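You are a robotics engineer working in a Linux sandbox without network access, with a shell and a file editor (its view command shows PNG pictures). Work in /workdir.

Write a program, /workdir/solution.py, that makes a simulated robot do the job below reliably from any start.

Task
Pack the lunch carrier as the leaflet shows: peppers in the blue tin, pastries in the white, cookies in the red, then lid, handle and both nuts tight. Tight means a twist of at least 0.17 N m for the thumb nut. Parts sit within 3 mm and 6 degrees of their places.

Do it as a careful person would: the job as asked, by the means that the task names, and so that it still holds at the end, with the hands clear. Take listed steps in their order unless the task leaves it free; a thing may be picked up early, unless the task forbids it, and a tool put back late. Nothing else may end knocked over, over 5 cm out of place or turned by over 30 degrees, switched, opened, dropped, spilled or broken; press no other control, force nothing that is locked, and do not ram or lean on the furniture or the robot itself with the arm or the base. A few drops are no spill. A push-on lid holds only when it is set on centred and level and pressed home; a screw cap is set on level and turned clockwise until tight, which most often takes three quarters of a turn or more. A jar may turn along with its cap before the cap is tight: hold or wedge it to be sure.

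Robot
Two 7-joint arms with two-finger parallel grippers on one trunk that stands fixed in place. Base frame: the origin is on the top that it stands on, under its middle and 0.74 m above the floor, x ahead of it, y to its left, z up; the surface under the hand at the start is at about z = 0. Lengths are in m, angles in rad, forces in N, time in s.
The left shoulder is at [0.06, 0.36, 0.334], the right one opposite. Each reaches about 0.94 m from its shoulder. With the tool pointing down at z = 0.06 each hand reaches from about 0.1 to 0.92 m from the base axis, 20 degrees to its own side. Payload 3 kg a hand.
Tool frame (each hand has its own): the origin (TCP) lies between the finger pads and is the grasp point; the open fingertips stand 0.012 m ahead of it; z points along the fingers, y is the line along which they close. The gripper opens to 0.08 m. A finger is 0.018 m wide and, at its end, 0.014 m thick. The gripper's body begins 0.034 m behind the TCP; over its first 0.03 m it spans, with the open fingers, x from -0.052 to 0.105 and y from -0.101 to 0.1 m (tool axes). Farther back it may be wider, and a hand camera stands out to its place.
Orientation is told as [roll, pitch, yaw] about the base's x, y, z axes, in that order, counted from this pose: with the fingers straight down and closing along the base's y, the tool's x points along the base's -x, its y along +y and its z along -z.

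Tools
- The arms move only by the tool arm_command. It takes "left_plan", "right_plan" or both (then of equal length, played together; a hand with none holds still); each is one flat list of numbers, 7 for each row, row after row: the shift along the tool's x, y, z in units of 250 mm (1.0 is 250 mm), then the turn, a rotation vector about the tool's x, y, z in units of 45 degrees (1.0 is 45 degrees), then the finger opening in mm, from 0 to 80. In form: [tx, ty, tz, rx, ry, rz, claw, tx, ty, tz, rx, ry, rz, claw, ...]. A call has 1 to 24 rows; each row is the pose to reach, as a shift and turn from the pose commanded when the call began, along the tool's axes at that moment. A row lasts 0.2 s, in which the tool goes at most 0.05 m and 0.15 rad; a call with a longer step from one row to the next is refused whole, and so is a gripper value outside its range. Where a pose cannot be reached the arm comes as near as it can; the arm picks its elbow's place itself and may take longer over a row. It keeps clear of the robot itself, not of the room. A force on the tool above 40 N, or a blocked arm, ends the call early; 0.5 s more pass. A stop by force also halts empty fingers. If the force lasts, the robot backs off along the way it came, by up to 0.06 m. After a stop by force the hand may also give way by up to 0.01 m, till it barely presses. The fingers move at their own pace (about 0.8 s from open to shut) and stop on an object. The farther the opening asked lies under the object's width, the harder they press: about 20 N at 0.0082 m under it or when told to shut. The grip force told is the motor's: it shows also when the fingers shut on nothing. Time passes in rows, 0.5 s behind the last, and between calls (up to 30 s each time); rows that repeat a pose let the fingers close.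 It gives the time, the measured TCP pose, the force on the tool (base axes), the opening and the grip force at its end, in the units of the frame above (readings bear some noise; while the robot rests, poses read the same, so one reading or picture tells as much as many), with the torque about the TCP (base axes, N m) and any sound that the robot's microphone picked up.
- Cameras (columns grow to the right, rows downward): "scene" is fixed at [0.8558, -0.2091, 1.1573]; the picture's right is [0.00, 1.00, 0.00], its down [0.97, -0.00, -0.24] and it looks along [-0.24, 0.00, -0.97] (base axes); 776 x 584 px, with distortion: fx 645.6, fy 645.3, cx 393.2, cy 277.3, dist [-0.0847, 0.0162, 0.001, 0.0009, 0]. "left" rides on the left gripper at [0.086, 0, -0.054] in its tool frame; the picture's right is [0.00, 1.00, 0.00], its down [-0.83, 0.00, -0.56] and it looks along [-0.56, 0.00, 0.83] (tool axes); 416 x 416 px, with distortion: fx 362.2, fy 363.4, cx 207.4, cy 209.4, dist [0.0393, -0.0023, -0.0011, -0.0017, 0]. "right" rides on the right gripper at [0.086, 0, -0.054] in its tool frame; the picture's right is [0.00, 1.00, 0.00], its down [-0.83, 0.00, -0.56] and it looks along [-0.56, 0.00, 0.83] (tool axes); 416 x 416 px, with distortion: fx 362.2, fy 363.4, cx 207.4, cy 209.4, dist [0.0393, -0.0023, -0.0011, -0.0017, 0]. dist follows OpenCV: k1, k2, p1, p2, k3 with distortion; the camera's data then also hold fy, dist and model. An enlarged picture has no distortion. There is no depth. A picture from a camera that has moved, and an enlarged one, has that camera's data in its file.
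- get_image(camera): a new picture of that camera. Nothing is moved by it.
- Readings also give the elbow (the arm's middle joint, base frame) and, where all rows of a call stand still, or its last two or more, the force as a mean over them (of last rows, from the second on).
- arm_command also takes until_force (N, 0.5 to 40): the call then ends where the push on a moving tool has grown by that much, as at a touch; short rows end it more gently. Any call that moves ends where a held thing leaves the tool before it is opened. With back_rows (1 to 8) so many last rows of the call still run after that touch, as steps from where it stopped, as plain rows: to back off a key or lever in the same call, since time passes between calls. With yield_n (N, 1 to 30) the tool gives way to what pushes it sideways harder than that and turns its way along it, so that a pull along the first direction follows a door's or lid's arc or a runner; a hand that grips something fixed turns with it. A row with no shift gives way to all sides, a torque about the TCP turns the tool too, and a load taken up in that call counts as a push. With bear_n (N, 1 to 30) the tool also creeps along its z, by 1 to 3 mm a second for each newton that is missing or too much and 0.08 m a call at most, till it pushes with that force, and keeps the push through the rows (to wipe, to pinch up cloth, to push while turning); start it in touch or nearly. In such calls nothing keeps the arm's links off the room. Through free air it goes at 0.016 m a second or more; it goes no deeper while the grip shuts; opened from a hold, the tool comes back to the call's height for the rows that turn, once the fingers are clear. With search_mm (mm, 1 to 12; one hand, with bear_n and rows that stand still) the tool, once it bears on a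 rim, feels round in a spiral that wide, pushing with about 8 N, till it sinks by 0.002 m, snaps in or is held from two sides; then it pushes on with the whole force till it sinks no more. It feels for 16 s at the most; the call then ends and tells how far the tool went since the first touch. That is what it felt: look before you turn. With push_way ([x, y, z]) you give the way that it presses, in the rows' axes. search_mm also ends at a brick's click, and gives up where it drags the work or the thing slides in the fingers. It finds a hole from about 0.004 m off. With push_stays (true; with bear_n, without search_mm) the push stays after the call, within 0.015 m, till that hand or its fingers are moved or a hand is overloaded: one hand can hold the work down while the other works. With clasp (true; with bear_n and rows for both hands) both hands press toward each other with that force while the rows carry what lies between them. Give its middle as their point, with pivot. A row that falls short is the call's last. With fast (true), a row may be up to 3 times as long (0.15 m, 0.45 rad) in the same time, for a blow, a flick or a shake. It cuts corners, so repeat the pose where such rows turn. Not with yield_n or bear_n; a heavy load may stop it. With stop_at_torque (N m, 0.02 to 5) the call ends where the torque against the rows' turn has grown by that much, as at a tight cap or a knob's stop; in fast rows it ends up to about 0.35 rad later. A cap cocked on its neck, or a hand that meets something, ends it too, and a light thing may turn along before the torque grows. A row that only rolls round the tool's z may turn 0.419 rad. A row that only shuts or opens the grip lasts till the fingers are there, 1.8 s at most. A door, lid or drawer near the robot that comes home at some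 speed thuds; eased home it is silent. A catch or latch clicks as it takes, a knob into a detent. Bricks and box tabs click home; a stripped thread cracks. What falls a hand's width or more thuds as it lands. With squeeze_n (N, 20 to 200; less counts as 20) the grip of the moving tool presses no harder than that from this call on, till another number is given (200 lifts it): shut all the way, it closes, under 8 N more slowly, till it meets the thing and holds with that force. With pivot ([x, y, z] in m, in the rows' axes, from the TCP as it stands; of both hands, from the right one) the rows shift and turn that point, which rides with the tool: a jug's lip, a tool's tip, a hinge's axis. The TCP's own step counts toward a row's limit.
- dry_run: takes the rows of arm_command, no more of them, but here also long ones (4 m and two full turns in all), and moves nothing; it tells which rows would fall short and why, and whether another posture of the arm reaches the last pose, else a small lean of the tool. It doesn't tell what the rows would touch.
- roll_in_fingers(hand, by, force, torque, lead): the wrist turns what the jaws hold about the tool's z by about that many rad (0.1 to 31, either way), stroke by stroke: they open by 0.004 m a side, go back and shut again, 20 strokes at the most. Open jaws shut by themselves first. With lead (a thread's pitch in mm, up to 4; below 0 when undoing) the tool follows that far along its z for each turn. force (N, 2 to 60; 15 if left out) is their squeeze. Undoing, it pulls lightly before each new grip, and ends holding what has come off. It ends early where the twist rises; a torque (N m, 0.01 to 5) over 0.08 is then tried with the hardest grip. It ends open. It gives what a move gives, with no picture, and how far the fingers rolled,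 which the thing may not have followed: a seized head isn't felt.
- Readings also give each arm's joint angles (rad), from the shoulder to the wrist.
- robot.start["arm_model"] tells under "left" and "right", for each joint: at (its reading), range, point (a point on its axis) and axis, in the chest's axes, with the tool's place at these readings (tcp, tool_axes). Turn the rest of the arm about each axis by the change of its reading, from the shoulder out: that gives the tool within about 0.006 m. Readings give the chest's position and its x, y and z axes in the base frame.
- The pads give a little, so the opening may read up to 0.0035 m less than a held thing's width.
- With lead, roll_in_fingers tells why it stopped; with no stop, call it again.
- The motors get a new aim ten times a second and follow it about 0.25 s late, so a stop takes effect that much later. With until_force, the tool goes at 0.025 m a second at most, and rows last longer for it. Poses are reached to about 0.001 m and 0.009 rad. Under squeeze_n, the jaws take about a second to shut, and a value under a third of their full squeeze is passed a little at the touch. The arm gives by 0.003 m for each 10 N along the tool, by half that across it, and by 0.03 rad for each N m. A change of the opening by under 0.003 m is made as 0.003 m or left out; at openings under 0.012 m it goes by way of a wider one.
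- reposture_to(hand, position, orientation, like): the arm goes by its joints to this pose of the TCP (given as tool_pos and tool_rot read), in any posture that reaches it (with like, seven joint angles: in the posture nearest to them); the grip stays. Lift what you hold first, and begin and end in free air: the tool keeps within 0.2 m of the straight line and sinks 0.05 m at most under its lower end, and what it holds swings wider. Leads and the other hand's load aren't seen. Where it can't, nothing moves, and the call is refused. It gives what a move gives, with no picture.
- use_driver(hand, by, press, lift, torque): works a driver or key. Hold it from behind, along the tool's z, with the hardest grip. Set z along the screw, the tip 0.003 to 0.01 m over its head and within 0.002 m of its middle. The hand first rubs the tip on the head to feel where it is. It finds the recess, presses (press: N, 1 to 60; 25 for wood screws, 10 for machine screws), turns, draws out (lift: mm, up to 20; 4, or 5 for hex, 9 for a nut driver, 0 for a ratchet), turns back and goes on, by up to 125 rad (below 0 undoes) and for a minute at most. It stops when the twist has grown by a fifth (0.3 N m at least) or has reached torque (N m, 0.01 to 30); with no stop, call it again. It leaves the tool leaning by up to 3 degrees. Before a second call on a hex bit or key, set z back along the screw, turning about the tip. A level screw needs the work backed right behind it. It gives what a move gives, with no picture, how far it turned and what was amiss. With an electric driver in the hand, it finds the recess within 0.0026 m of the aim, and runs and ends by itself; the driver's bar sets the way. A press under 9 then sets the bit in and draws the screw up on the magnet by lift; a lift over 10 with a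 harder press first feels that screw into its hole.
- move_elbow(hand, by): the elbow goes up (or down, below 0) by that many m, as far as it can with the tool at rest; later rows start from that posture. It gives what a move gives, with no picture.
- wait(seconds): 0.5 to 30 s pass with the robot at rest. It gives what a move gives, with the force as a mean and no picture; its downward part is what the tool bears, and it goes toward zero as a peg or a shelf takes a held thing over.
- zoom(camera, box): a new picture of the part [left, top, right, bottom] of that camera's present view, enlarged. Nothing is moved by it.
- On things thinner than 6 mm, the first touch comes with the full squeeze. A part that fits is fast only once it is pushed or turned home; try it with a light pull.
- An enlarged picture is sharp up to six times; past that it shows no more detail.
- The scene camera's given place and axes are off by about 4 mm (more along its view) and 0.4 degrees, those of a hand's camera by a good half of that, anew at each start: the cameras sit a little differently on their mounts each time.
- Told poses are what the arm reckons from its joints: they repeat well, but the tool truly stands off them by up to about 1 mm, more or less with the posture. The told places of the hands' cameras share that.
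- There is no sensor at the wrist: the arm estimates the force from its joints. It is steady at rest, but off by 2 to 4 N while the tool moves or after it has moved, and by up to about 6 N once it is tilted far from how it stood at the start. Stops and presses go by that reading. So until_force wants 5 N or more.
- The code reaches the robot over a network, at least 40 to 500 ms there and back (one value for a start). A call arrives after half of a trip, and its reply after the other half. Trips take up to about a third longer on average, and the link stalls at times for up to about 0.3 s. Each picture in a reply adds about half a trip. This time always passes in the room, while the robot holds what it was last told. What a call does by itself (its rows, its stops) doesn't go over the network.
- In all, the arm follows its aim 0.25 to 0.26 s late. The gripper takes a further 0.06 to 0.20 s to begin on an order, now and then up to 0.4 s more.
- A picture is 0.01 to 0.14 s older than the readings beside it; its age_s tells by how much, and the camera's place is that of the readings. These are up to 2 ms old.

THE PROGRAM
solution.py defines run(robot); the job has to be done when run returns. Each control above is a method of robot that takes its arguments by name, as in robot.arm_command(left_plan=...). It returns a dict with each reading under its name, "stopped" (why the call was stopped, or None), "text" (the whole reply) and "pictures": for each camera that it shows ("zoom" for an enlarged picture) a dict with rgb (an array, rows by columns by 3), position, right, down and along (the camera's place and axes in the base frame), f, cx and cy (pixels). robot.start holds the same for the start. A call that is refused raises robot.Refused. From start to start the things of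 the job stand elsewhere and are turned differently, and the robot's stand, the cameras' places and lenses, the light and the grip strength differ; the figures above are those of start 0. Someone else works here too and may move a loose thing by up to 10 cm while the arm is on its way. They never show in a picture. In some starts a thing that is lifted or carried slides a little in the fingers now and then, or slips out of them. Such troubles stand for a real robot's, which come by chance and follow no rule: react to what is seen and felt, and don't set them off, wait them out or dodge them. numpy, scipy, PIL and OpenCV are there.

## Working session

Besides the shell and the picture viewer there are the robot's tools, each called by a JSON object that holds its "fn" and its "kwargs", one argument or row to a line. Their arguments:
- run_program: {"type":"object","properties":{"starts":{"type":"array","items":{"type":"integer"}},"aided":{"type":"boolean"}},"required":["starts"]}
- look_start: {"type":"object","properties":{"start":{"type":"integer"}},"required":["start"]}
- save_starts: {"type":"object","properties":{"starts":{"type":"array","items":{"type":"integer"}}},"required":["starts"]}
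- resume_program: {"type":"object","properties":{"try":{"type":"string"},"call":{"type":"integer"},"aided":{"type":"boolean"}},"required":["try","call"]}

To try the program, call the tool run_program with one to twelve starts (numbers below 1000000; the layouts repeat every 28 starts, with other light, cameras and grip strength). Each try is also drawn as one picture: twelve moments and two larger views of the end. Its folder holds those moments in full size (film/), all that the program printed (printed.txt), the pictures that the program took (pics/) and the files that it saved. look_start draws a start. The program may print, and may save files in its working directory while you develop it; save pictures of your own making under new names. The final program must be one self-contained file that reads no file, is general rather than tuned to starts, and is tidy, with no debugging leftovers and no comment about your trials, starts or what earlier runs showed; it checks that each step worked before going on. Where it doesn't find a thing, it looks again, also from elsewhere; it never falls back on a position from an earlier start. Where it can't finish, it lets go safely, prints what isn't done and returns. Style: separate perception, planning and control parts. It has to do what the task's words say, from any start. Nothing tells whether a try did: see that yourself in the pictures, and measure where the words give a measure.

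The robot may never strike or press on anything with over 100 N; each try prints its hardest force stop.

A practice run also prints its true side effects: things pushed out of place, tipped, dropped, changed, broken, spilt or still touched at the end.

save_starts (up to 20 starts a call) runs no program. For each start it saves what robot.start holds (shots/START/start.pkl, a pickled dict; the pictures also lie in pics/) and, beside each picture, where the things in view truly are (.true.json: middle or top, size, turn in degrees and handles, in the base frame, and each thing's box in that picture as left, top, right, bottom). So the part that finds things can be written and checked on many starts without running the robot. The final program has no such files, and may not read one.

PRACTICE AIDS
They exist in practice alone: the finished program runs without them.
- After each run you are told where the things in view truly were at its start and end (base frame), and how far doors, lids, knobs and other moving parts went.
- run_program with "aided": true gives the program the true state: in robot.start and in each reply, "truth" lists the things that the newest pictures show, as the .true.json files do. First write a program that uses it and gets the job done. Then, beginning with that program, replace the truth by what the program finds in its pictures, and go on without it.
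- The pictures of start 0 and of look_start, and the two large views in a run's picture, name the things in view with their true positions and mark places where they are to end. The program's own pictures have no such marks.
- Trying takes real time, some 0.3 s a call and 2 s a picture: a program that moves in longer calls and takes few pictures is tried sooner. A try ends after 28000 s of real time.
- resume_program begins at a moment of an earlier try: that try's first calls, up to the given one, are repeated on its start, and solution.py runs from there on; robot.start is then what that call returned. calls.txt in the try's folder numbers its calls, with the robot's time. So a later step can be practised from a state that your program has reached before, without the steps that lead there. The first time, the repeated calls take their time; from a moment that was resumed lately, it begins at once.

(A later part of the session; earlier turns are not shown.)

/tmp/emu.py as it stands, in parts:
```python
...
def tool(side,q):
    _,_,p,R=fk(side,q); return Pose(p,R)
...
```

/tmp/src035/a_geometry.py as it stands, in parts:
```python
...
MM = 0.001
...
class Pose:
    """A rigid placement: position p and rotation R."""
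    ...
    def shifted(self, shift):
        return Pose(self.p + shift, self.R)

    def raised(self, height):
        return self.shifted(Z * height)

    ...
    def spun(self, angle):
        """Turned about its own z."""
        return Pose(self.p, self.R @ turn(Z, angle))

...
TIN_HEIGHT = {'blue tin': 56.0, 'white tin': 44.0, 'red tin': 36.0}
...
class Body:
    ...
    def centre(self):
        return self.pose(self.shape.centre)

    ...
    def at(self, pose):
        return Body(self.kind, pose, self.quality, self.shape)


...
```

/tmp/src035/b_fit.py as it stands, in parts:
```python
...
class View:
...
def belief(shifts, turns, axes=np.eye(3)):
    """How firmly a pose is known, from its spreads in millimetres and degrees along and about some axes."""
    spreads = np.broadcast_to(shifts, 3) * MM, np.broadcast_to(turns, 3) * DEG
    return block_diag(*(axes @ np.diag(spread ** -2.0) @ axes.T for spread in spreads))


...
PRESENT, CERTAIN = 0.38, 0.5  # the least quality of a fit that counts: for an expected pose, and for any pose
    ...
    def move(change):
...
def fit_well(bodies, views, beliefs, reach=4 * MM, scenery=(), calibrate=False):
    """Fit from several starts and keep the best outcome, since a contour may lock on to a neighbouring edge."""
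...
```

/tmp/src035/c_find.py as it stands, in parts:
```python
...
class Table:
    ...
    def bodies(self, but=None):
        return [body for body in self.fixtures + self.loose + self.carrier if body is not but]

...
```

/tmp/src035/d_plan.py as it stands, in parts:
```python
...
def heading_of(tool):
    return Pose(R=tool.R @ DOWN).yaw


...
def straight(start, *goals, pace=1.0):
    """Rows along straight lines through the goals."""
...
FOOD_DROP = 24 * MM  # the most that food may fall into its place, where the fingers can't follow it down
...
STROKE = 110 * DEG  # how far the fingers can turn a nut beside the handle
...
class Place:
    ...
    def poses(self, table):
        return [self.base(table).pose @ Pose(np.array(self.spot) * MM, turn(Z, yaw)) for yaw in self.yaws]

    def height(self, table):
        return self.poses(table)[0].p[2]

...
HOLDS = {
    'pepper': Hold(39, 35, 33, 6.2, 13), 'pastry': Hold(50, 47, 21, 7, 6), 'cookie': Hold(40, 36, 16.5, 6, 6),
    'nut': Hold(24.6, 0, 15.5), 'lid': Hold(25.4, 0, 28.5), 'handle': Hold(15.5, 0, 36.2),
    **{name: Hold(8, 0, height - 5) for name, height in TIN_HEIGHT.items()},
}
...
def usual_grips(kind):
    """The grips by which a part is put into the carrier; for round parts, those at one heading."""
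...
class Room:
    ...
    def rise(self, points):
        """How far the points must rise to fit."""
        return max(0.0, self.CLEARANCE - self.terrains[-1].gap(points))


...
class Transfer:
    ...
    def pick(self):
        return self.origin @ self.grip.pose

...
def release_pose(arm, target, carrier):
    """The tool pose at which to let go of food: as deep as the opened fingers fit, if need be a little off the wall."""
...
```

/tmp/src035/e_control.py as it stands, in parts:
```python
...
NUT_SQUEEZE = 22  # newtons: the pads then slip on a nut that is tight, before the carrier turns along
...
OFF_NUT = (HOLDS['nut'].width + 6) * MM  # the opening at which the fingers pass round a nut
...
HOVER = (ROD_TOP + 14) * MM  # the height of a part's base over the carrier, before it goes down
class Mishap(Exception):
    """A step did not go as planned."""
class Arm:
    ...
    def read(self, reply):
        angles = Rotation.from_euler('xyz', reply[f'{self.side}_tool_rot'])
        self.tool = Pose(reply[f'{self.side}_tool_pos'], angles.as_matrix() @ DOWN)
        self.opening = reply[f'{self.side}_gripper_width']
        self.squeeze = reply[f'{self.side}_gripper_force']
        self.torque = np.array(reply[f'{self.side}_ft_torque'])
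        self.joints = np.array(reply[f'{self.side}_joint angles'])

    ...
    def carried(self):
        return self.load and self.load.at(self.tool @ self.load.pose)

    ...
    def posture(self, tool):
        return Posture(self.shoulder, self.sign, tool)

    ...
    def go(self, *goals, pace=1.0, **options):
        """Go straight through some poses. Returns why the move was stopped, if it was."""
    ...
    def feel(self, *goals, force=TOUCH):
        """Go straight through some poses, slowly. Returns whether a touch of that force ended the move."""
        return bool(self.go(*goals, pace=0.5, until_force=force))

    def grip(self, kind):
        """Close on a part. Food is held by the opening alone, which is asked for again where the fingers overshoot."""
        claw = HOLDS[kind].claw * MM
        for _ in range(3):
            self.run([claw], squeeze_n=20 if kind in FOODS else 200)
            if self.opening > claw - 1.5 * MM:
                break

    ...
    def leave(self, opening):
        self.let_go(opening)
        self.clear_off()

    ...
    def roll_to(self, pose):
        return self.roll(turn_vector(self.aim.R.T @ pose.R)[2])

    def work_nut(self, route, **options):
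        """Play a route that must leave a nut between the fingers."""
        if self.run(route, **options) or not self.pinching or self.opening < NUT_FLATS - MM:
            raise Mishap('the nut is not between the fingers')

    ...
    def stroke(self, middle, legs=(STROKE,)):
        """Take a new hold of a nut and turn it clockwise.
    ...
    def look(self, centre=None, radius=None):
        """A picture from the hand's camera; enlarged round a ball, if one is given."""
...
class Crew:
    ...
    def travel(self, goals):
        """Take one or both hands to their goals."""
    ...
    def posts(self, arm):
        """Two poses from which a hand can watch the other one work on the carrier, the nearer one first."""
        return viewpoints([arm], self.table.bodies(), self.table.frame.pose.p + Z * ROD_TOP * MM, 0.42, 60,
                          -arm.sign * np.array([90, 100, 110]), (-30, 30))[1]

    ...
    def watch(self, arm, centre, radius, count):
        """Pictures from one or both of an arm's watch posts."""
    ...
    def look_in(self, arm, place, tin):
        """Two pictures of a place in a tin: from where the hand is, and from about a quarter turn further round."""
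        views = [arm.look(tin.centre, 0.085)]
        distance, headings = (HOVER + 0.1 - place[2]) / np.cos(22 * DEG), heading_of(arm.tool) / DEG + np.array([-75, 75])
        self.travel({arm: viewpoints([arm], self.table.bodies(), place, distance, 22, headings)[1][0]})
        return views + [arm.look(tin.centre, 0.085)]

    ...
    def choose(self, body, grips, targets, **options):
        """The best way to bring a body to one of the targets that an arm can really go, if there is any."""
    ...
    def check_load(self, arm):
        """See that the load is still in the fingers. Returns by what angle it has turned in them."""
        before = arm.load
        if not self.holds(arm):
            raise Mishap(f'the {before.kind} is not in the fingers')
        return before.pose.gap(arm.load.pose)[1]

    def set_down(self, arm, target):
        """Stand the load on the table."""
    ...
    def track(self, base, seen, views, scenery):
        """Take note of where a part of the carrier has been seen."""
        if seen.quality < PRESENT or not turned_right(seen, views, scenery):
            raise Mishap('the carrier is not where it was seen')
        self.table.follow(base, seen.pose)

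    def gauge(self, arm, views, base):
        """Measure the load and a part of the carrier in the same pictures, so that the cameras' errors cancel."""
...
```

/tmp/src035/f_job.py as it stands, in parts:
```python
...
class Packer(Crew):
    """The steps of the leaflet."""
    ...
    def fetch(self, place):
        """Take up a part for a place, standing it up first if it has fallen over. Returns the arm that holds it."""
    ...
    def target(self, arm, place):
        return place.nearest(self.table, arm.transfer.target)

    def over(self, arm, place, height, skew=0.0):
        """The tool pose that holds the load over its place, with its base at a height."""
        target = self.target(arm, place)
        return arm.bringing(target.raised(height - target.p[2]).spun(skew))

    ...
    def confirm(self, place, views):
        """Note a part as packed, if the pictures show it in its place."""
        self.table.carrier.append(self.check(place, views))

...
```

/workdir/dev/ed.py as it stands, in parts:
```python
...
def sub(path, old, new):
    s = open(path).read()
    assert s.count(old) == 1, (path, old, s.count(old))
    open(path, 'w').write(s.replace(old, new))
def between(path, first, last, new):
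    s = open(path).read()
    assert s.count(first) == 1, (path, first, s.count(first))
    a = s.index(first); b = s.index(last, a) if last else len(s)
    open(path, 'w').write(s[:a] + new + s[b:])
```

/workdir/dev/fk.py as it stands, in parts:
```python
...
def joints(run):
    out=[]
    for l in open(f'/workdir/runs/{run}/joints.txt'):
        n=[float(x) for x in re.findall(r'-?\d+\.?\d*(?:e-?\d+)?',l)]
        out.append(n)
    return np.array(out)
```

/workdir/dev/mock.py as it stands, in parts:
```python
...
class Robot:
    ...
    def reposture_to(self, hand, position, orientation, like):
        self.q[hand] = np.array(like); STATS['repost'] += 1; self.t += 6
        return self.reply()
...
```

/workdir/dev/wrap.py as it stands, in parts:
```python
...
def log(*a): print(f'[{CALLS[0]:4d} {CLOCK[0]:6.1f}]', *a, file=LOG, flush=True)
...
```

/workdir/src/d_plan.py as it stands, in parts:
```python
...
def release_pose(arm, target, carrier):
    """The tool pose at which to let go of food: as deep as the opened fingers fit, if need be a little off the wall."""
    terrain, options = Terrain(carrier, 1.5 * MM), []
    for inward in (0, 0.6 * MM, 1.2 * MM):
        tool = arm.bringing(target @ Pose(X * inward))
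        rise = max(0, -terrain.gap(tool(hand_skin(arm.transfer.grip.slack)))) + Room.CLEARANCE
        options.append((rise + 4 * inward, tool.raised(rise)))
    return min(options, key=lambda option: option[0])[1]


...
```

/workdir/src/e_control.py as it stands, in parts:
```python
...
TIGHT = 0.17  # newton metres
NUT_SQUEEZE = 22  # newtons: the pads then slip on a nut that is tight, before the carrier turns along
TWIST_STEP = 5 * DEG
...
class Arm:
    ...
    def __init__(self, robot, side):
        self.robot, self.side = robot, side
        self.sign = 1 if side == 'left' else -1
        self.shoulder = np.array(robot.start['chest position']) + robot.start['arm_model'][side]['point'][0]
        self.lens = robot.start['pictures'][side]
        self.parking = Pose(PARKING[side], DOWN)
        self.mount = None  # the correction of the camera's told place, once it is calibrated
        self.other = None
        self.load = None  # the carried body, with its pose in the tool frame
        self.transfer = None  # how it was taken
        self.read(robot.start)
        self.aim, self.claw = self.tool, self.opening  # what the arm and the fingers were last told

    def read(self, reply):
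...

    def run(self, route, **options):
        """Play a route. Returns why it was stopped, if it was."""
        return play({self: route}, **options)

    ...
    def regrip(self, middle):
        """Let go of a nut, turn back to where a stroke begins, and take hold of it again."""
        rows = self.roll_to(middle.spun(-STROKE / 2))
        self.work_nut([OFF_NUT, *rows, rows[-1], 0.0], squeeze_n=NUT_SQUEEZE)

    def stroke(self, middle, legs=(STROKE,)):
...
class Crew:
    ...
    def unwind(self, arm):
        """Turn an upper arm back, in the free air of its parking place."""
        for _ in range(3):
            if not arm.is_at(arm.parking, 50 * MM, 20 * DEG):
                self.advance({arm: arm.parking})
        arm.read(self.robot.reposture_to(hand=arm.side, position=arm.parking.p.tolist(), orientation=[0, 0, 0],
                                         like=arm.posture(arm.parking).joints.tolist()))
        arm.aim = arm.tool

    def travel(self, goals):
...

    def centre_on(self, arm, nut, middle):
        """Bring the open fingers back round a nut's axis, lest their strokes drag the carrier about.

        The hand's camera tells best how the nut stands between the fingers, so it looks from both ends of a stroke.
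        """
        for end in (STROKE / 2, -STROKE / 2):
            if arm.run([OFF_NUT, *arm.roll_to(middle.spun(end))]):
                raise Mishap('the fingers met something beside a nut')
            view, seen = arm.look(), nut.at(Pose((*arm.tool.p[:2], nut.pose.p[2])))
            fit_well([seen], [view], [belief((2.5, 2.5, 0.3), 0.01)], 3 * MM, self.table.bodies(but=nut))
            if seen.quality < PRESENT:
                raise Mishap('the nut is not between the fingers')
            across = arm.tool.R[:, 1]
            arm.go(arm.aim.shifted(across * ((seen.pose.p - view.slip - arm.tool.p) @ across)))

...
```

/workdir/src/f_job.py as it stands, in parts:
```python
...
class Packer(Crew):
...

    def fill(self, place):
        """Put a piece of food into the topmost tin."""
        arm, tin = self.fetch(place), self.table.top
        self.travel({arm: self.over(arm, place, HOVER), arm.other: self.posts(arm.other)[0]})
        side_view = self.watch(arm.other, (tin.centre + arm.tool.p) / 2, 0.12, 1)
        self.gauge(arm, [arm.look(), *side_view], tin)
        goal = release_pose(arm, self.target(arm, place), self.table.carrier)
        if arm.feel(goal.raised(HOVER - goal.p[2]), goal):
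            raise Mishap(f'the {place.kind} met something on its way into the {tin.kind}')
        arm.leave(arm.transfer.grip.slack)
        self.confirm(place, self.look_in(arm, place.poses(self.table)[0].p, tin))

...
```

```bash
cd /workdir; cat > /tmp/e1.py <<'EOF'
import sys; sys.path.insert(0,'dev')
from ed import *
sub(D, "options.append((rise + 4 * inward, tool.raised(rise)))", "options.append((rise + 12 * inward, tool.raised(rise)))")
between(F, "    def fill(self, place):", "        self.confirm(place, self.look_in(arm, place.poses(self.table)[0].p, tin))",
'''    def aim_food(self, arm, place):
        """Measure the food in the fingers against its tin. Returns the tool pose at which to let go of it."""
        tin = self.table.top
        reach = np.linalg.norm(arm.tool.p - tin.centre) / 2 + 55 * MM
        self.gauge(arm, [*self.watch(arm.other, (tin.centre + arm.tool.p) / 2, reach, 1), arm.look()], tin)
        return release_pose(arm, self.target(arm, place), self.table.carrier)

    def fill(self, place):
        """Put a piece of food into the topmost tin. It is measured over the rods, and again just over the tin's rim."""
        arm, tin = self.fetch(place), self.table.top
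        self.travel({arm: self.over(arm, place, HOVER), arm.other: self.posts(arm.other)[0]})
        for stop, leeway in ((tin.pose.p[2] + (TIN_HEIGHT[tin.kind] + 3) * MM, 0), (0, FOOD_DROP / 2)):
            goal = self.aim_food(arm, place)
            goal = goal.raised(max(0, stop - (goal @ arm.load.pose).p[2]))
            if arm.feel(goal.raised(arm.aim.p[2] - goal.p[2]), goal):
                if arm.carried.pose.p[2] > place.height(self.table) + leeway:
                    raise Mishap(f'the {place.kind} met something on its way into the {tin.kind}')
                arm.rise(4 * MM)
        arm.leave(arm.transfer.grip.slack)
        self.confirm(place, self.look_in(arm, place.poses(self.table)[0].p, tin))''')
sub(E, '''        arm.read(self.robot.reposture_to(hand=arm.side, position=arm.parking.p.tolist(), orientation=[0, 0, 0],
                                         like=arm.posture(arm.parking).joints.tolist()))
        arm.aim = arm.tool
''', '''        for _ in range(12):
            if arm.wound:
                with contextlib.suppress(self.robot.Refused):
                    arm.reposture(arm.parking)
''')
sub(E, '''"""Turn an upper arm back, in the free air of its parking place."""''', '''"""Turn an upper arm back, in the free air of its parking place. The robot may need several goes to find a way."""''')
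sub(E, '''    def run(self, route, **options):
''', '''    def reposture(self, goal):
        """Go by the joints to a pose with the fingers down, in the posture that the plans expect."""
        self.read(self.robot.reposture_to(hand=self.side, position=goal.p.tolist(), orientation=[0, 0, heading_of(goal)],
                                          like=self.posture(goal).joints.tolist()))
        self.aim = self.tool

    def run(self, route, **options):
''')
sub(E, "NUT_SQUEEZE = 22  #", "NUT_SQUEEZE = 23  #")
sub(E, '''        self.transfer = None  # how it was taken
''', '''        self.transfer = None  # how it was taken
        self.nut_squeeze = NUT_SQUEEZE  # what must be asked for to get that squeeze
        self.squint = 0.0  # how far off the middle of the fingers the camera sees a nut that they hold
''')
sub(E, '''        self.work_nut([OFF_NUT, *rows, rows[-1], 0.0], squeeze_n=NUT_SQUEEZE)
''', '''        self.work_nut([OFF_NUT, *rows, rows[-1], 0.0], squeeze_n=self.nut_squeeze)
        self.nut_squeeze = float(np.clip(self.nut_squeeze + 0.3 * (NUT_SQUEEZE - self.squeeze), 20, NUT_SQUEEZE + 6))
''')
between(E, "    def centre_on(self, arm, nut, middle):", "            arm.go(arm.aim.shifted(across * ((seen.pose.p - view.slip - arm.tool.p) @ across)))",
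'''    def offset_of(self, arm, nut):
        """How far off the middle of the fingers the hand's camera sees a nut, along the line in which they close."""
        view, seen = arm.look(), nut.at(Pose((*arm.tool.p[:2], nut.pose.p[2])))
        fit_well([seen], [view], [belief((2.5, 2.5, 0.3), 0.01)], 3 * MM, self.table.bodies(but=nut))
        if seen.quality < PRESENT:
            raise Mishap('the nut is not between the fingers')
        return (seen.pose.p - view.slip - arm.tool.p) @ arm.tool.R[:, 1]

    def centre_on(self, arm, nut, middle):
        """Bring the open fingers back round a nut's axis, lest their strokes drag the carrier about.

        The hand's camera tells best how the nut stands between the fingers, so it looks from both ends of a stroke.
        """
        if arm.pinching:
            arm.squint = self.offset_of(arm, nut)
        for end in (STROKE / 2, -STROKE / 2):
            if arm.run([OFF_NUT, *arm.roll_to(middle.spun(end))]):
                raise Mishap('the fingers met something beside a nut')
            arm.go(arm.aim.shifted(arm.tool.R[:, 1] * (self.offset_of(arm, nut) - arm.squint)))''')
EOF
cat dev/ed.py; head -30 src/a_geometry.py; cat dev/x9.py | head -30; cat dev/build.py
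```

```text
A, B, C, D, E, F = [f'/workdir/src/{n}.py' for n in ('a_geometry', 'b_fit', 'c_find', 'd_plan', 'e_control', 'f_job')]
def sub(path, old, new):
    s = open(path).read()
    assert s.count(old) == 1, (path, old, s.count(old))
    open(path, 'w').write(s.replace(old, new))
def between(path, first, last, new):
    s = open(path).read()
    assert s.count(first) == 1, (path, first, s.count(first))
    a = s.index(first); b = s.index(last, a) if last else len(s)
    open(path, 'w').write(s[:a] + new + s[b:])
"""Pack the lunch carrier in the order that its leaflet shows.

The file has five parts: geometry (poses and the shapes of the parts and of the hand), perception
(pictures to poses), planning (poses to grips), control (grips to arm commands) and the job itself.
Lengths are in metres and angles in radians; the tables of shapes are written in millimetres.
"""
import itertools
from dataclasses import dataclass, replace
from functools import cached_property, lru_cache, partial

import cv2
import numpy as np
from scipy.linalg import block_diag
from scipy.spatial import ConvexHull
from scipy.spatial.transform import Rotation

# ======================================================================================================
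# Geometry
# ======================================================================================================

MM = 0.001
DEG = np.pi / 180
X, Y, Z = np.eye(3)
DOWN = np.diag([-1.0, 1.0, -1.0])  # the tool's axes with the fingers straight down


def turn(axis, angle=1.0):
    return Rotation.from_rotvec(np.asarray(axis, float) * angle).as_matrix()



# ---------------------------------------------------------------- saboteur: drops parts on their way to the carrier
SCRIPTS = {  # kind -> distances (mm) from the goal at which it is dropped, one per carry
 0.5391: dict(skip=('pepper',), drops={'white tin': [40], 'pastry': [30, 100], 'cookie': [20, 60, 100], 'handle': [60], 'nut': [40]}),
 0.5621: dict(skip=('pastry',), drops={'blue tin': [20], 'pepper': [15, 45, 90], 'red tin': [110], 'cookie': [35], 'lid': [30], 'nut': [90]}),
 0.5206: dict(skip=('pepper', 'pastry'), drops={'white tin': [0], 'red tin': [0], 'cookie': [0, 10, 80], 'lid': [0], 'handle': [0, 120], 'nut': [0]}),
}
SCRIPT = dict(skip=(), drops={})
_advance = Crew.advance
def advance(self, goals):
    for arm, goal in goals.items():
        backs = SCRIPT['drops'].get(arm.load and arm.load.kind)
        if backs and np.linalg.norm((goal.p - self.table.frame.centre)[:2]) < 0.1 and goal.p[2] > 0.17:
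            route = transit(arm, goal, Terrain(self.table.bodies(), 15 * MM))
            if len(route) > 23: arm.run(route[:6]); return
            back = backs.pop(0); route = route + [route[-1]] * 2
            k = int(np.argmin([abs(np.linalg.norm((p.p - goal.p)[:2]) - back * MM) for p in route]))
            k += back == 0
            rows, claw = arm.plan(route[:k + 2]), arm.claw
            for row in rows[k:]: row[6] = min(80, arm.opening / MM + 12)
            r = self.robot.arm_command(**{f'{arm.side}_plan': np.ravel(rows).tolist()})
            arm.read(r); arm.aim, arm.claw = arm.tool, rows[-1][6] * MM
            arm.run([claw])
            log('DROP', arm.load.kind, back, arm.carried.centre / MM)
            self.check_load(arm)
    return _advance(self, goals)
Crew.advance = advance
_steps2, _run2 = Packer.steps, run
def steps(self): return [s for s in _steps2(self) if s[0].split()[-1] not in SCRIPT['skip']]
Packer.steps = _steps = steps
"""build.py [stop_at] [state file] [extra file]"""
import sys, glob
a = sys.argv[1:] + [''] * 3
src = ''.join(open(f).read() for f in sorted(glob.glob('/workdir/src/[a-z]_*.py')))
if a[0] != 'final':
    src += f"\nSTOP_AT = {a[0] or 99}\nSTATE = {open(a[1]).read() if a[1] not in ('', '-') else None}\n"
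    if a[2]: src += open(a[2]).read()
    src += open('/workdir/dev/wrap.py').read()
open('/workdir/solution.py', 'w').write(src)
compile(src, 'solution.py', 'exec')
```

```bash
cd /workdir; python3 - <<'EOF'
s=open('/tmp/e1.py').read()
s=s.replace('''        arm.leave(arm.transfer.grip.slack)
        self.confirm(place, self.look_in(arm, place.poses(self.table)[0].p, tin))\'\'\')''','''        arm.leave(arm.transfer.grip.slack)
\'\'\')''')
s=s.replace('''"            arm.go(arm.aim.shifted(across * ((seen.pose.p - view.slip - arm.tool.p) @ across)))",''','''"\\n    def track(self, base",''')
s=s.replace("(self.offset_of(arm, nut) - arm.squint)))''')","(self.offset_of(arm, nut) - arm.squint)))\n''')")
s+='''
sub(A,"import itertools\\n","import contextlib\\nimport itertools\\n")
'''
open('/tmp/e1.py','w').write(s)
EOF
python3 /tmp/e1.py && diff -r /tmp/src035 src | head -150; cat dev/mock.py | head -150
```

```text
diff -r /tmp/src035/a_geometry.py src/a_geometry.py
6a7
> import contextlib
diff -r /tmp/src035/d_plan.py src/d_plan.py
354c354
<         options.append((rise + 4 * inward, tool.raised(rise)))
---
>         options.append((rise + 12 * inward, tool.raised(rise)))
diff -r /tmp/src035/e_control.py src/e_control.py
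9c9
< NUT_SQUEEZE = 22  # newtons: the pads then slip on a nut that is tight, before the carrier turns along
---
> NUT_SQUEEZE = 23  # newtons: the pads then slip on a nut that is tight, before the carrier turns along
33a34,35
>         self.nut_squeeze = NUT_SQUEEZE  # what must be asked for to get that squeeze
>         self.squint = 0.0  # how far off the middle of the fingers the camera sees a nut that they hold
118a121,126
>     def reposture(self, goal):
>         """Go by the joints to a pose with the fingers down, in the posture that the plans expect."""
>         self.read(self.robot.reposture_to(hand=self.side, position=goal.p.tolist(), orientation=[0, 0, heading_of(goal)],
>                                           like=self.posture(goal).joints.tolist()))
>         self.aim = self.tool
> 
178c186,187
<         self.work_nut([OFF_NUT, *rows, rows[-1], 0.0], squeeze_n=NUT_SQUEEZE)
---
>         self.work_nut([OFF_NUT, *rows, rows[-1], 0.0], squeeze_n=self.nut_squeeze)
>         self.nut_squeeze = float(np.clip(self.nut_squeeze + 0.3 * (NUT_SQUEEZE - self.squeeze), 20, NUT_SQUEEZE + 6))
281c290
<         """Turn an upper arm back, in the free air of its parking place."""
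---
>         """Turn an upper arm back, in the free air of its parking place. The robot may need several goes to find a way."""
285,287c294,297
<         arm.read(self.robot.reposture_to(hand=arm.side, position=arm.parking.p.tolist(), orientation=[0, 0, 0],
<                                          like=arm.posture(arm.parking).joints.tolist()))
<         arm.aim = arm.tool
---
>         for _ in range(12):
>             if arm.wound:
>                 with contextlib.suppress(self.robot.Refused):
>                     arm.reposture(arm.parking)
469a480,487
>     def offset_of(self, arm, nut):
>         """How far off the middle of the fingers the hand's camera sees a nut, along the line in which they close."""
>         view, seen = arm.look(), nut.at(Pose((*arm.tool.p[:2], nut.pose.p[2])))
>         fit_well([seen], [view], [belief((2.5, 2.5, 0.3), 0.01)], 3 * MM, self.table.bodies(but=nut))
>         if seen.quality < PRESENT:
>             raise Mishap('the nut is not between the fingers')
>         return (seen.pose.p - view.slip - arm.tool.p) @ arm.tool.R[:, 1]
> 
474a493,494
>         if arm.pinching:
>             arm.squint = self.offset_of(arm, nut)
478,483c498
<             view, seen = arm.look(), nut.at(Pose((*arm.tool.p[:2], nut.pose.p[2])))
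<             fit_well([seen], [view], [belief((2.5, 2.5, 0.3), 0.01)], 3 * MM, self.table.bodies(but=nut))
<             if seen.quality < PRESENT:
<                 raise Mishap('the nut is not between the fingers')
<             across = arm.tool.R[:, 1]
<             arm.go(arm.aim.shifted(across * ((seen.pose.p - view.slip - arm.tool.p) @ across)))
---
>             arm.go(arm.aim.shifted(arm.tool.R[:, 1] * (self.offset_of(arm, nut) - arm.squint)))
diff -r /tmp/src035/f_job.py src/f_job.py
71a72,78
>     def aim_food(self, arm, place):
>         """Measure the food in the fingers against its tin. Returns the tool pose at which to let go of it."""
>         tin = self.table.top
>         reach = np.linalg.norm(arm.tool.p - tin.centre) / 2 + 55 * MM
>         self.gauge(arm, [*self.watch(arm.other, (tin.centre + arm.tool.p) / 2, reach, 1), arm.look()], tin)
>         return release_pose(arm, self.target(arm, place), self.table.carrier)
> 
73c80
<         """Put a piece of food into the topmost tin."""
---
>         """Put a piece of food into the topmost tin. It is measured over the rods, and again just over the tin's rim."""
76,80c83,89
<         side_view = self.watch(arm.other, (tin.centre + arm.tool.p) / 2, 0.12, 1)
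<         self.gauge(arm, [arm.look(), *side_view], tin)
<         goal = release_pose(arm, self.target(arm, place), self.table.carrier)
<         if arm.feel(goal.raised(HOVER - goal.p[2]), goal):
<             raise Mishap(f'the {place.kind} met something on its way into the {tin.kind}')
---
>         for stop, leeway in ((tin.pose.p[2] + (TIN_HEIGHT[tin.kind] + 3) * MM, 0), (0, FOOD_DROP / 2)):
>             goal = self.aim_food(arm, place)
>             goal = goal.raised(max(0, stop - (goal @ arm.load.pose).p[2]))
>             if arm.feel(goal.raised(arm.aim.p[2] - goal.p[2]), goal):
>                 if arm.carried.pose.p[2] > place.height(self.table) + leeway:
>                     raise Mishap(f'the {place.kind} met something on its way into the {tin.kind}')
>                 arm.rise(4 * MM)
"""kinematic mock with min-norm IK: python3 dev/mock.py start"""
import sys, pickle, os, json, glob
sys.path.insert(0, '/workdir/dev'); import fk as FK
os.makedirs(f'/tmp/mock/{sys.argv[1]}', exist_ok=True); os.chdir(f'/tmp/mock/{sys.argv[1]}')
src = ''.join(open(f).read() for f in sorted(glob.glob('/workdir/src/[a-z]_*.py')))
exec(compile(src, 'all', 'exec'))
s = sys.argv[1]
DET = pickle.load(open(f'/workdir/v/det{s}.pkl', 'rb'))
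def fit(bodies, views, *a, **k):
    for b in bodies: b.quality = 0.9
def fit_well(bodies, *a, **k): fit(bodies, None)
def paint_match(*a): return 1.0
def lug_support(*a): return 1.0
TABLE = []
def _lc(self, views):
    if not self.carrier:
        for k, v in DET.items(): setattr(self, k, [Body(t[0], Pose(t[1], t[2]), 0.8) for t in v])
        TABLE.append(self)
    return True
Table.locate_fixtures = lambda self, v: True; Table.locate_carrier = _lc; Table.locate_parts = lambda self, v: True
Crew.inspect = lambda self, body: self.look_round(body.centre, 0.24 + body.shape.radius)
Arm.stroke = lambda self, m, *a, f=Arm.stroke: (f(self, m, *a), 1)[1]
Arm.twist = lambda self, m: 1
STOP_AT, STATE = int(sys.argv[2]) if len(sys.argv) > 2 else 99, None
exec(compile(open('/workdir/dev/wrap.py').read().replace("cv2.imwrite(", "0 and (").replace("pickle.dump(", "0 and ("), 'wrap', 'exec'))
MODEL = {k: {n: np.array(v, float) for n, v in FK.S['arm_model'][k].items()} for k in ('left', 'right')}
RANGE = MODEL['left']['range']
def rod(axis, a):
    K = np.array([[0, -axis[2], axis[1]], [axis[2], 0, -axis[0]], [-axis[1], axis[0], 0]]) / np.linalg.norm(axis)
    return np.eye(3) + np.sin(a) * K + (1 - np.cos(a)) * K @ K
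def fk(side, q):
    m = MODEL[side]; R, p = np.eye(3), np.array([0, 0, 0.334]); pts, axes = [], []
    for i in range(7):
        pts.append(R @ m['point'][i] + p); axes.append(R @ m['axis'][i])
        r = rod(m['axis'][i], q[i] - m['at'][i]); p = p + R @ (m['point'][i] - r @ m['point'][i]); R = R @ r
    return np.array(pts), np.array(axes), Pose(R @ m['tcp'] + p, Rotation.from_matrix(R @ m['tool_axes'].T).as_matrix())
def follow(side, q, pose, null=None):
    for it in range(12):
        pts, ax, t = fk(side, q)
        e = np.r_[pose.p - t.p, turn_vector(pose.R @ t.R.T)]
        if np.abs(e).max() < 1e-4 and (it or null is None): break
        J = np.vstack([np.cross(ax, t.p - pts).T, ax.T]); W = np.ones(7)
        for _ in range(3):
            Jp = (J * W).T @ np.linalg.inv((J * W) @ J.T + 1e-4 * np.eye(6)); dq = Jp @ e
            if null is not None and not it: dq = dq + (np.eye(7) - Jp @ J) @ null
            dq *= min(1, 0.12 / np.abs(dq).max())
            over = (q + dq < RANGE[:, 0]) | (q + dq > RANGE[:, 1])
            if not over.any(): break
            W[over] = 0
        q = np.clip(q + dq, RANGE[:, 0], RANGE[:, 1])
    return q, np.abs(e).max() < 3e-3
BALL = np.vstack([LINK_BALL])
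INWARD = {k: -np.sign(MODEL[k]['axis'][5][1]) * (1 if k == 'left' else -1) for k in MODEL}
def links(side, q):
    p, a, t = fk(side, q)
    m = [np.linspace(p[0], p[2], 6)[1:], p[3] + np.outer((-.055, 0, .055), a[3]), np.linspace(p[4], p[4] + 0.384 * a[4] * (1 if side == 'left' else -1), 8), p[4] + FOREARM_BULGE @ (a[4] * (1 if side == 'left' else -1), a[5] * INWARD[side])]
    return (np.vstack(m)[:, None] + BALL).reshape(-1, 3)
STATS = dict(elbow=0, hinge=0, link=1, hand=1, repost=0)
class Robot:
    class Refused(Exception): pass
    def __init__(self):
        self.start = pickle.load(open(f'/workdir/shots/{s}/start.pkl', 'rb'))
        self.t = 0; self.w = dict(left=0.08, right=0.08)
        self.q = {k: np.array(self.start[f'{k}_joint angles']) for k in self.w}
        self.pose = {k: Pose(self.start[f'{k}_tool_pos'], DOWN) for k in self.w}
        self.tall = None
    def reply(self):
        r = dict(self.start, time_s=self.t, stopped=None, text='')
        for k in self.w:
            r[f'{k}_tool_pos'] = self.pose[k].p; r[f'{k}_tool_rot'] = Rotation.from_matrix(self.pose[k].R @ DOWN).as_euler('xyz'); r[f'{k}_gripper_width'] = (self.w[k] or 0.0227); r[f'{k}_gripper_force'] = 20 * (self.w[k] == 0)
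            r[f'{k}_joint angles'] = self.q[k].round(3).tolist()
        return r
    def arm_command(self, **kw):
        tall = Terrain([Body(t[0], Pose(t[1], t[2])) for t in DET['fixtures'] if t[0] == 'leaflet'] + (TABLE[0].carrier if TABLE else []), 6 * MM)
        for k in self.w:
            if f'{k}_plan' in kw:
                rows = np.array(kw[f'{k}_plan']).reshape(-1, 7); assert len(rows) <= 24
                base = last = self.pose[k]; worst = 1; short = 0; hand = 1
                for row in rows:
                    new = base @ Pose(row[:3] * 0.25, turn(row[3:6], 45 * DEG)); d, a = last.gap(new); last = new
                    assert d <= 0.05 and a <= 0.15 or d < 0.002 and a < 0.419, (d, a)
                    self.q[k], ok = follow(k, self.q[k], new); self.w[k] = row[6] * MM
                    self.pose[k] = new if ok else fk(k, self.q[k])[2]; short += not ok
                    worst = min(worst, tall.gap(links(k, self.q[k])))
                    if new.p[0] < 0.42 and new.p[1] > -0.15: hand = min(hand, tall.gap(self.pose[k](hand_skin(0.04)[::3]) ))
                    STATS['hinge'] = max(STATS['hinge'], abs(np.sin(self.q[k][1]) * np.sin(self.q[k][2])))
                STATS['link'] = min(STATS['link'], worst)
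                if worst < 0.005: print(f'[{CALLS[0]}] LINK', k, round(worst / MM), self.q[k], new.p)
                if hand < 0 and np.linalg.norm((new.p - TABLE[0].frame.pose.p)[:2]) > 0.1: print(f'[{CALLS[0]}] HAND', k, round(hand / MM), new.p)
                if short: print(f'[{CALLS[0]}] SHORT', k, short, self.q[k], new.p)
                self.t += (0.5 + 0.2 * len(rows)) / (('left_plan' in kw) + ('right_plan' in kw))
                if kw.get('until_force'): self.t += base.gap(new)[0] / 0.025
        d = np.linalg.norm(self.pose['left'].p - self.pose['right'].p)
        if d < 0.2: print(f'[{CALLS[0]}] CLOSE', d)
        return self.reply()
    def move_elbow(self, hand, by):
        q = self.q[hand]; STATS['elbow'] += 1; self.t += 1.2
        for _ in range(8):
            tries = [follow(hand, q, self.pose[hand], np.eye(7)[2] * d) for d in (-0.1, 0.1)]
            q = max([q] + [t for t, ok in tries if ok], key=lambda t: fk(hand, t)[0][3][2])
        self.q[hand] = q
        return self.reply()
    def reposture_to(self, hand, position, orientation, like):
        self.q[hand] = np.array(like); STATS['repost'] += 1; self.t += 6
        return self.reply()
    def dry_run(self, **kw):
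        (name, rows), = kw.items(); k = name[:-5]; q = self.q[k]; last = self.pose[k]
        for n, row in enumerate(np.reshape(rows, (-1, 7))):
            new = self.pose[k] @ Pose(row[:3] * 0.25, turn(row[3:6], 45 * DEG))
            for share in (0.33, 0.67, 1): q, ok = follow(k, q, last.toward(new, share))
            last = new
            if not ok: return dict(text=f'fall short row {n} {q} {new.p}')
        return dict(text='ok')
    def get_image(self, camera): return dict(self.reply(), pictures=self.start['pictures'])
    def zoom(self, camera, box): return dict(self.reply(), pictures={'zoom': self.start['pictures'][camera]})
    def wait(self, seconds): return self.reply()
t0 = time.process_time(); run(Robot()); print('start', s, 'cpu', round(time.process_time() - t0), {k: round(float(v), 3) for k, v in STATS.items()})
```

```bash
cd /workdir; cat > /tmp/e2.py <<'EOF'
import sys; sys.path.insert(0,'dev')
from ed import *
between(F, "    def aim_food(self, arm, place):", "        arm.leave(arm.transfer.grip.slack)",
'''    def dip(self, arm, place, lowest):
        """Measure the food in the fingers against its tin, and take it toward its place, with its base down to a height.

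        Returns whether a touch ended the move.
        """
        tin = self.table.top
        extent = np.linalg.norm(arm.tool.p - tin.centre) / 2 + 55 * MM
        self.gauge(arm, [*self.watch(arm.other, (tin.centre + arm.tool.p) / 2, extent, 1), arm.look()], tin)
        goal = release_pose(arm, self.target(arm, place), self.table.carrier)
        goal = goal.raised(max(0, lowest - (goal @ arm.load.pose).p[2]))
        return arm.feel(goal.raised(arm.aim.p[2] - goal.p[2]), goal)

    def fill(self, place):
        """Put a piece of food into the topmost tin. It is measured over the rods, and again just over the tin's rim."""
        arm, tin = self.fetch(place), self.table.top
        rim, floor = tin.pose.p[2] + TIN_HEIGHT[tin.kind] * MM, place.height(self.table)
        self.travel({arm: self.over(arm, place, HOVER), arm.other: self.posts(arm.other)[0]})
        if self.dip(arm, place, rim + 3 * MM) or self.dip(arm, place, floor):
            if arm.carried.pose.p[2] > floor + FOOD_DROP / 2:
                raise Mishap(f'the {place.kind} met something on its way into the {tin.kind}')
            arm.rise(4 * MM)
''')
EOF
python3 /tmp/e2.py; cat > dev/x10.py <<'EOF'


# ---------------------------------------------------------------- pastry grip test
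def steps(self):
    def trial(index, ask, again):
        body = sorted((b for b in self.table.loose if b.kind == 'pastry'), key=lambda b: b.centre[1])[index]
        HOLDS['pastry'].claw = ask
        way = self.choose(body, usual_grips('pastry'), [body.pose])
        arm = way.arm
        if not self.pick(body, way): return
        self.tried = []
        log('TRIAL', ask, body.centre)
        base = arm.aim
        for k in range(7):
            arm.go(base.raised(-25 * MM))
            arm.run([63 * MM])
            arm.grip('pastry')
            w, f = arm.opening / MM, arm.squeeze
            stopped = arm.run(straight(arm.aim, base, pace=0.4))
            w2, f2 = arm.opening / MM, arm.squeeze
            if stopped: arm.go(base)
            log('GRIP', ask, w, f, w2, f2, arm.opening / MM, arm.squeeze, bool(stopped))
        self.check_load(arm)
        self.set_down(arm, way.target)
    return [(f'trial {ask}', partial(trial, index, ask)) for index, ask in ((0, 45.5), (1, 43))]
Packer.steps = steps
ATTEMPTS = 2
EOF
python3 dev/build.py 99 - dev/x10.py
```

```text
(no output)
```

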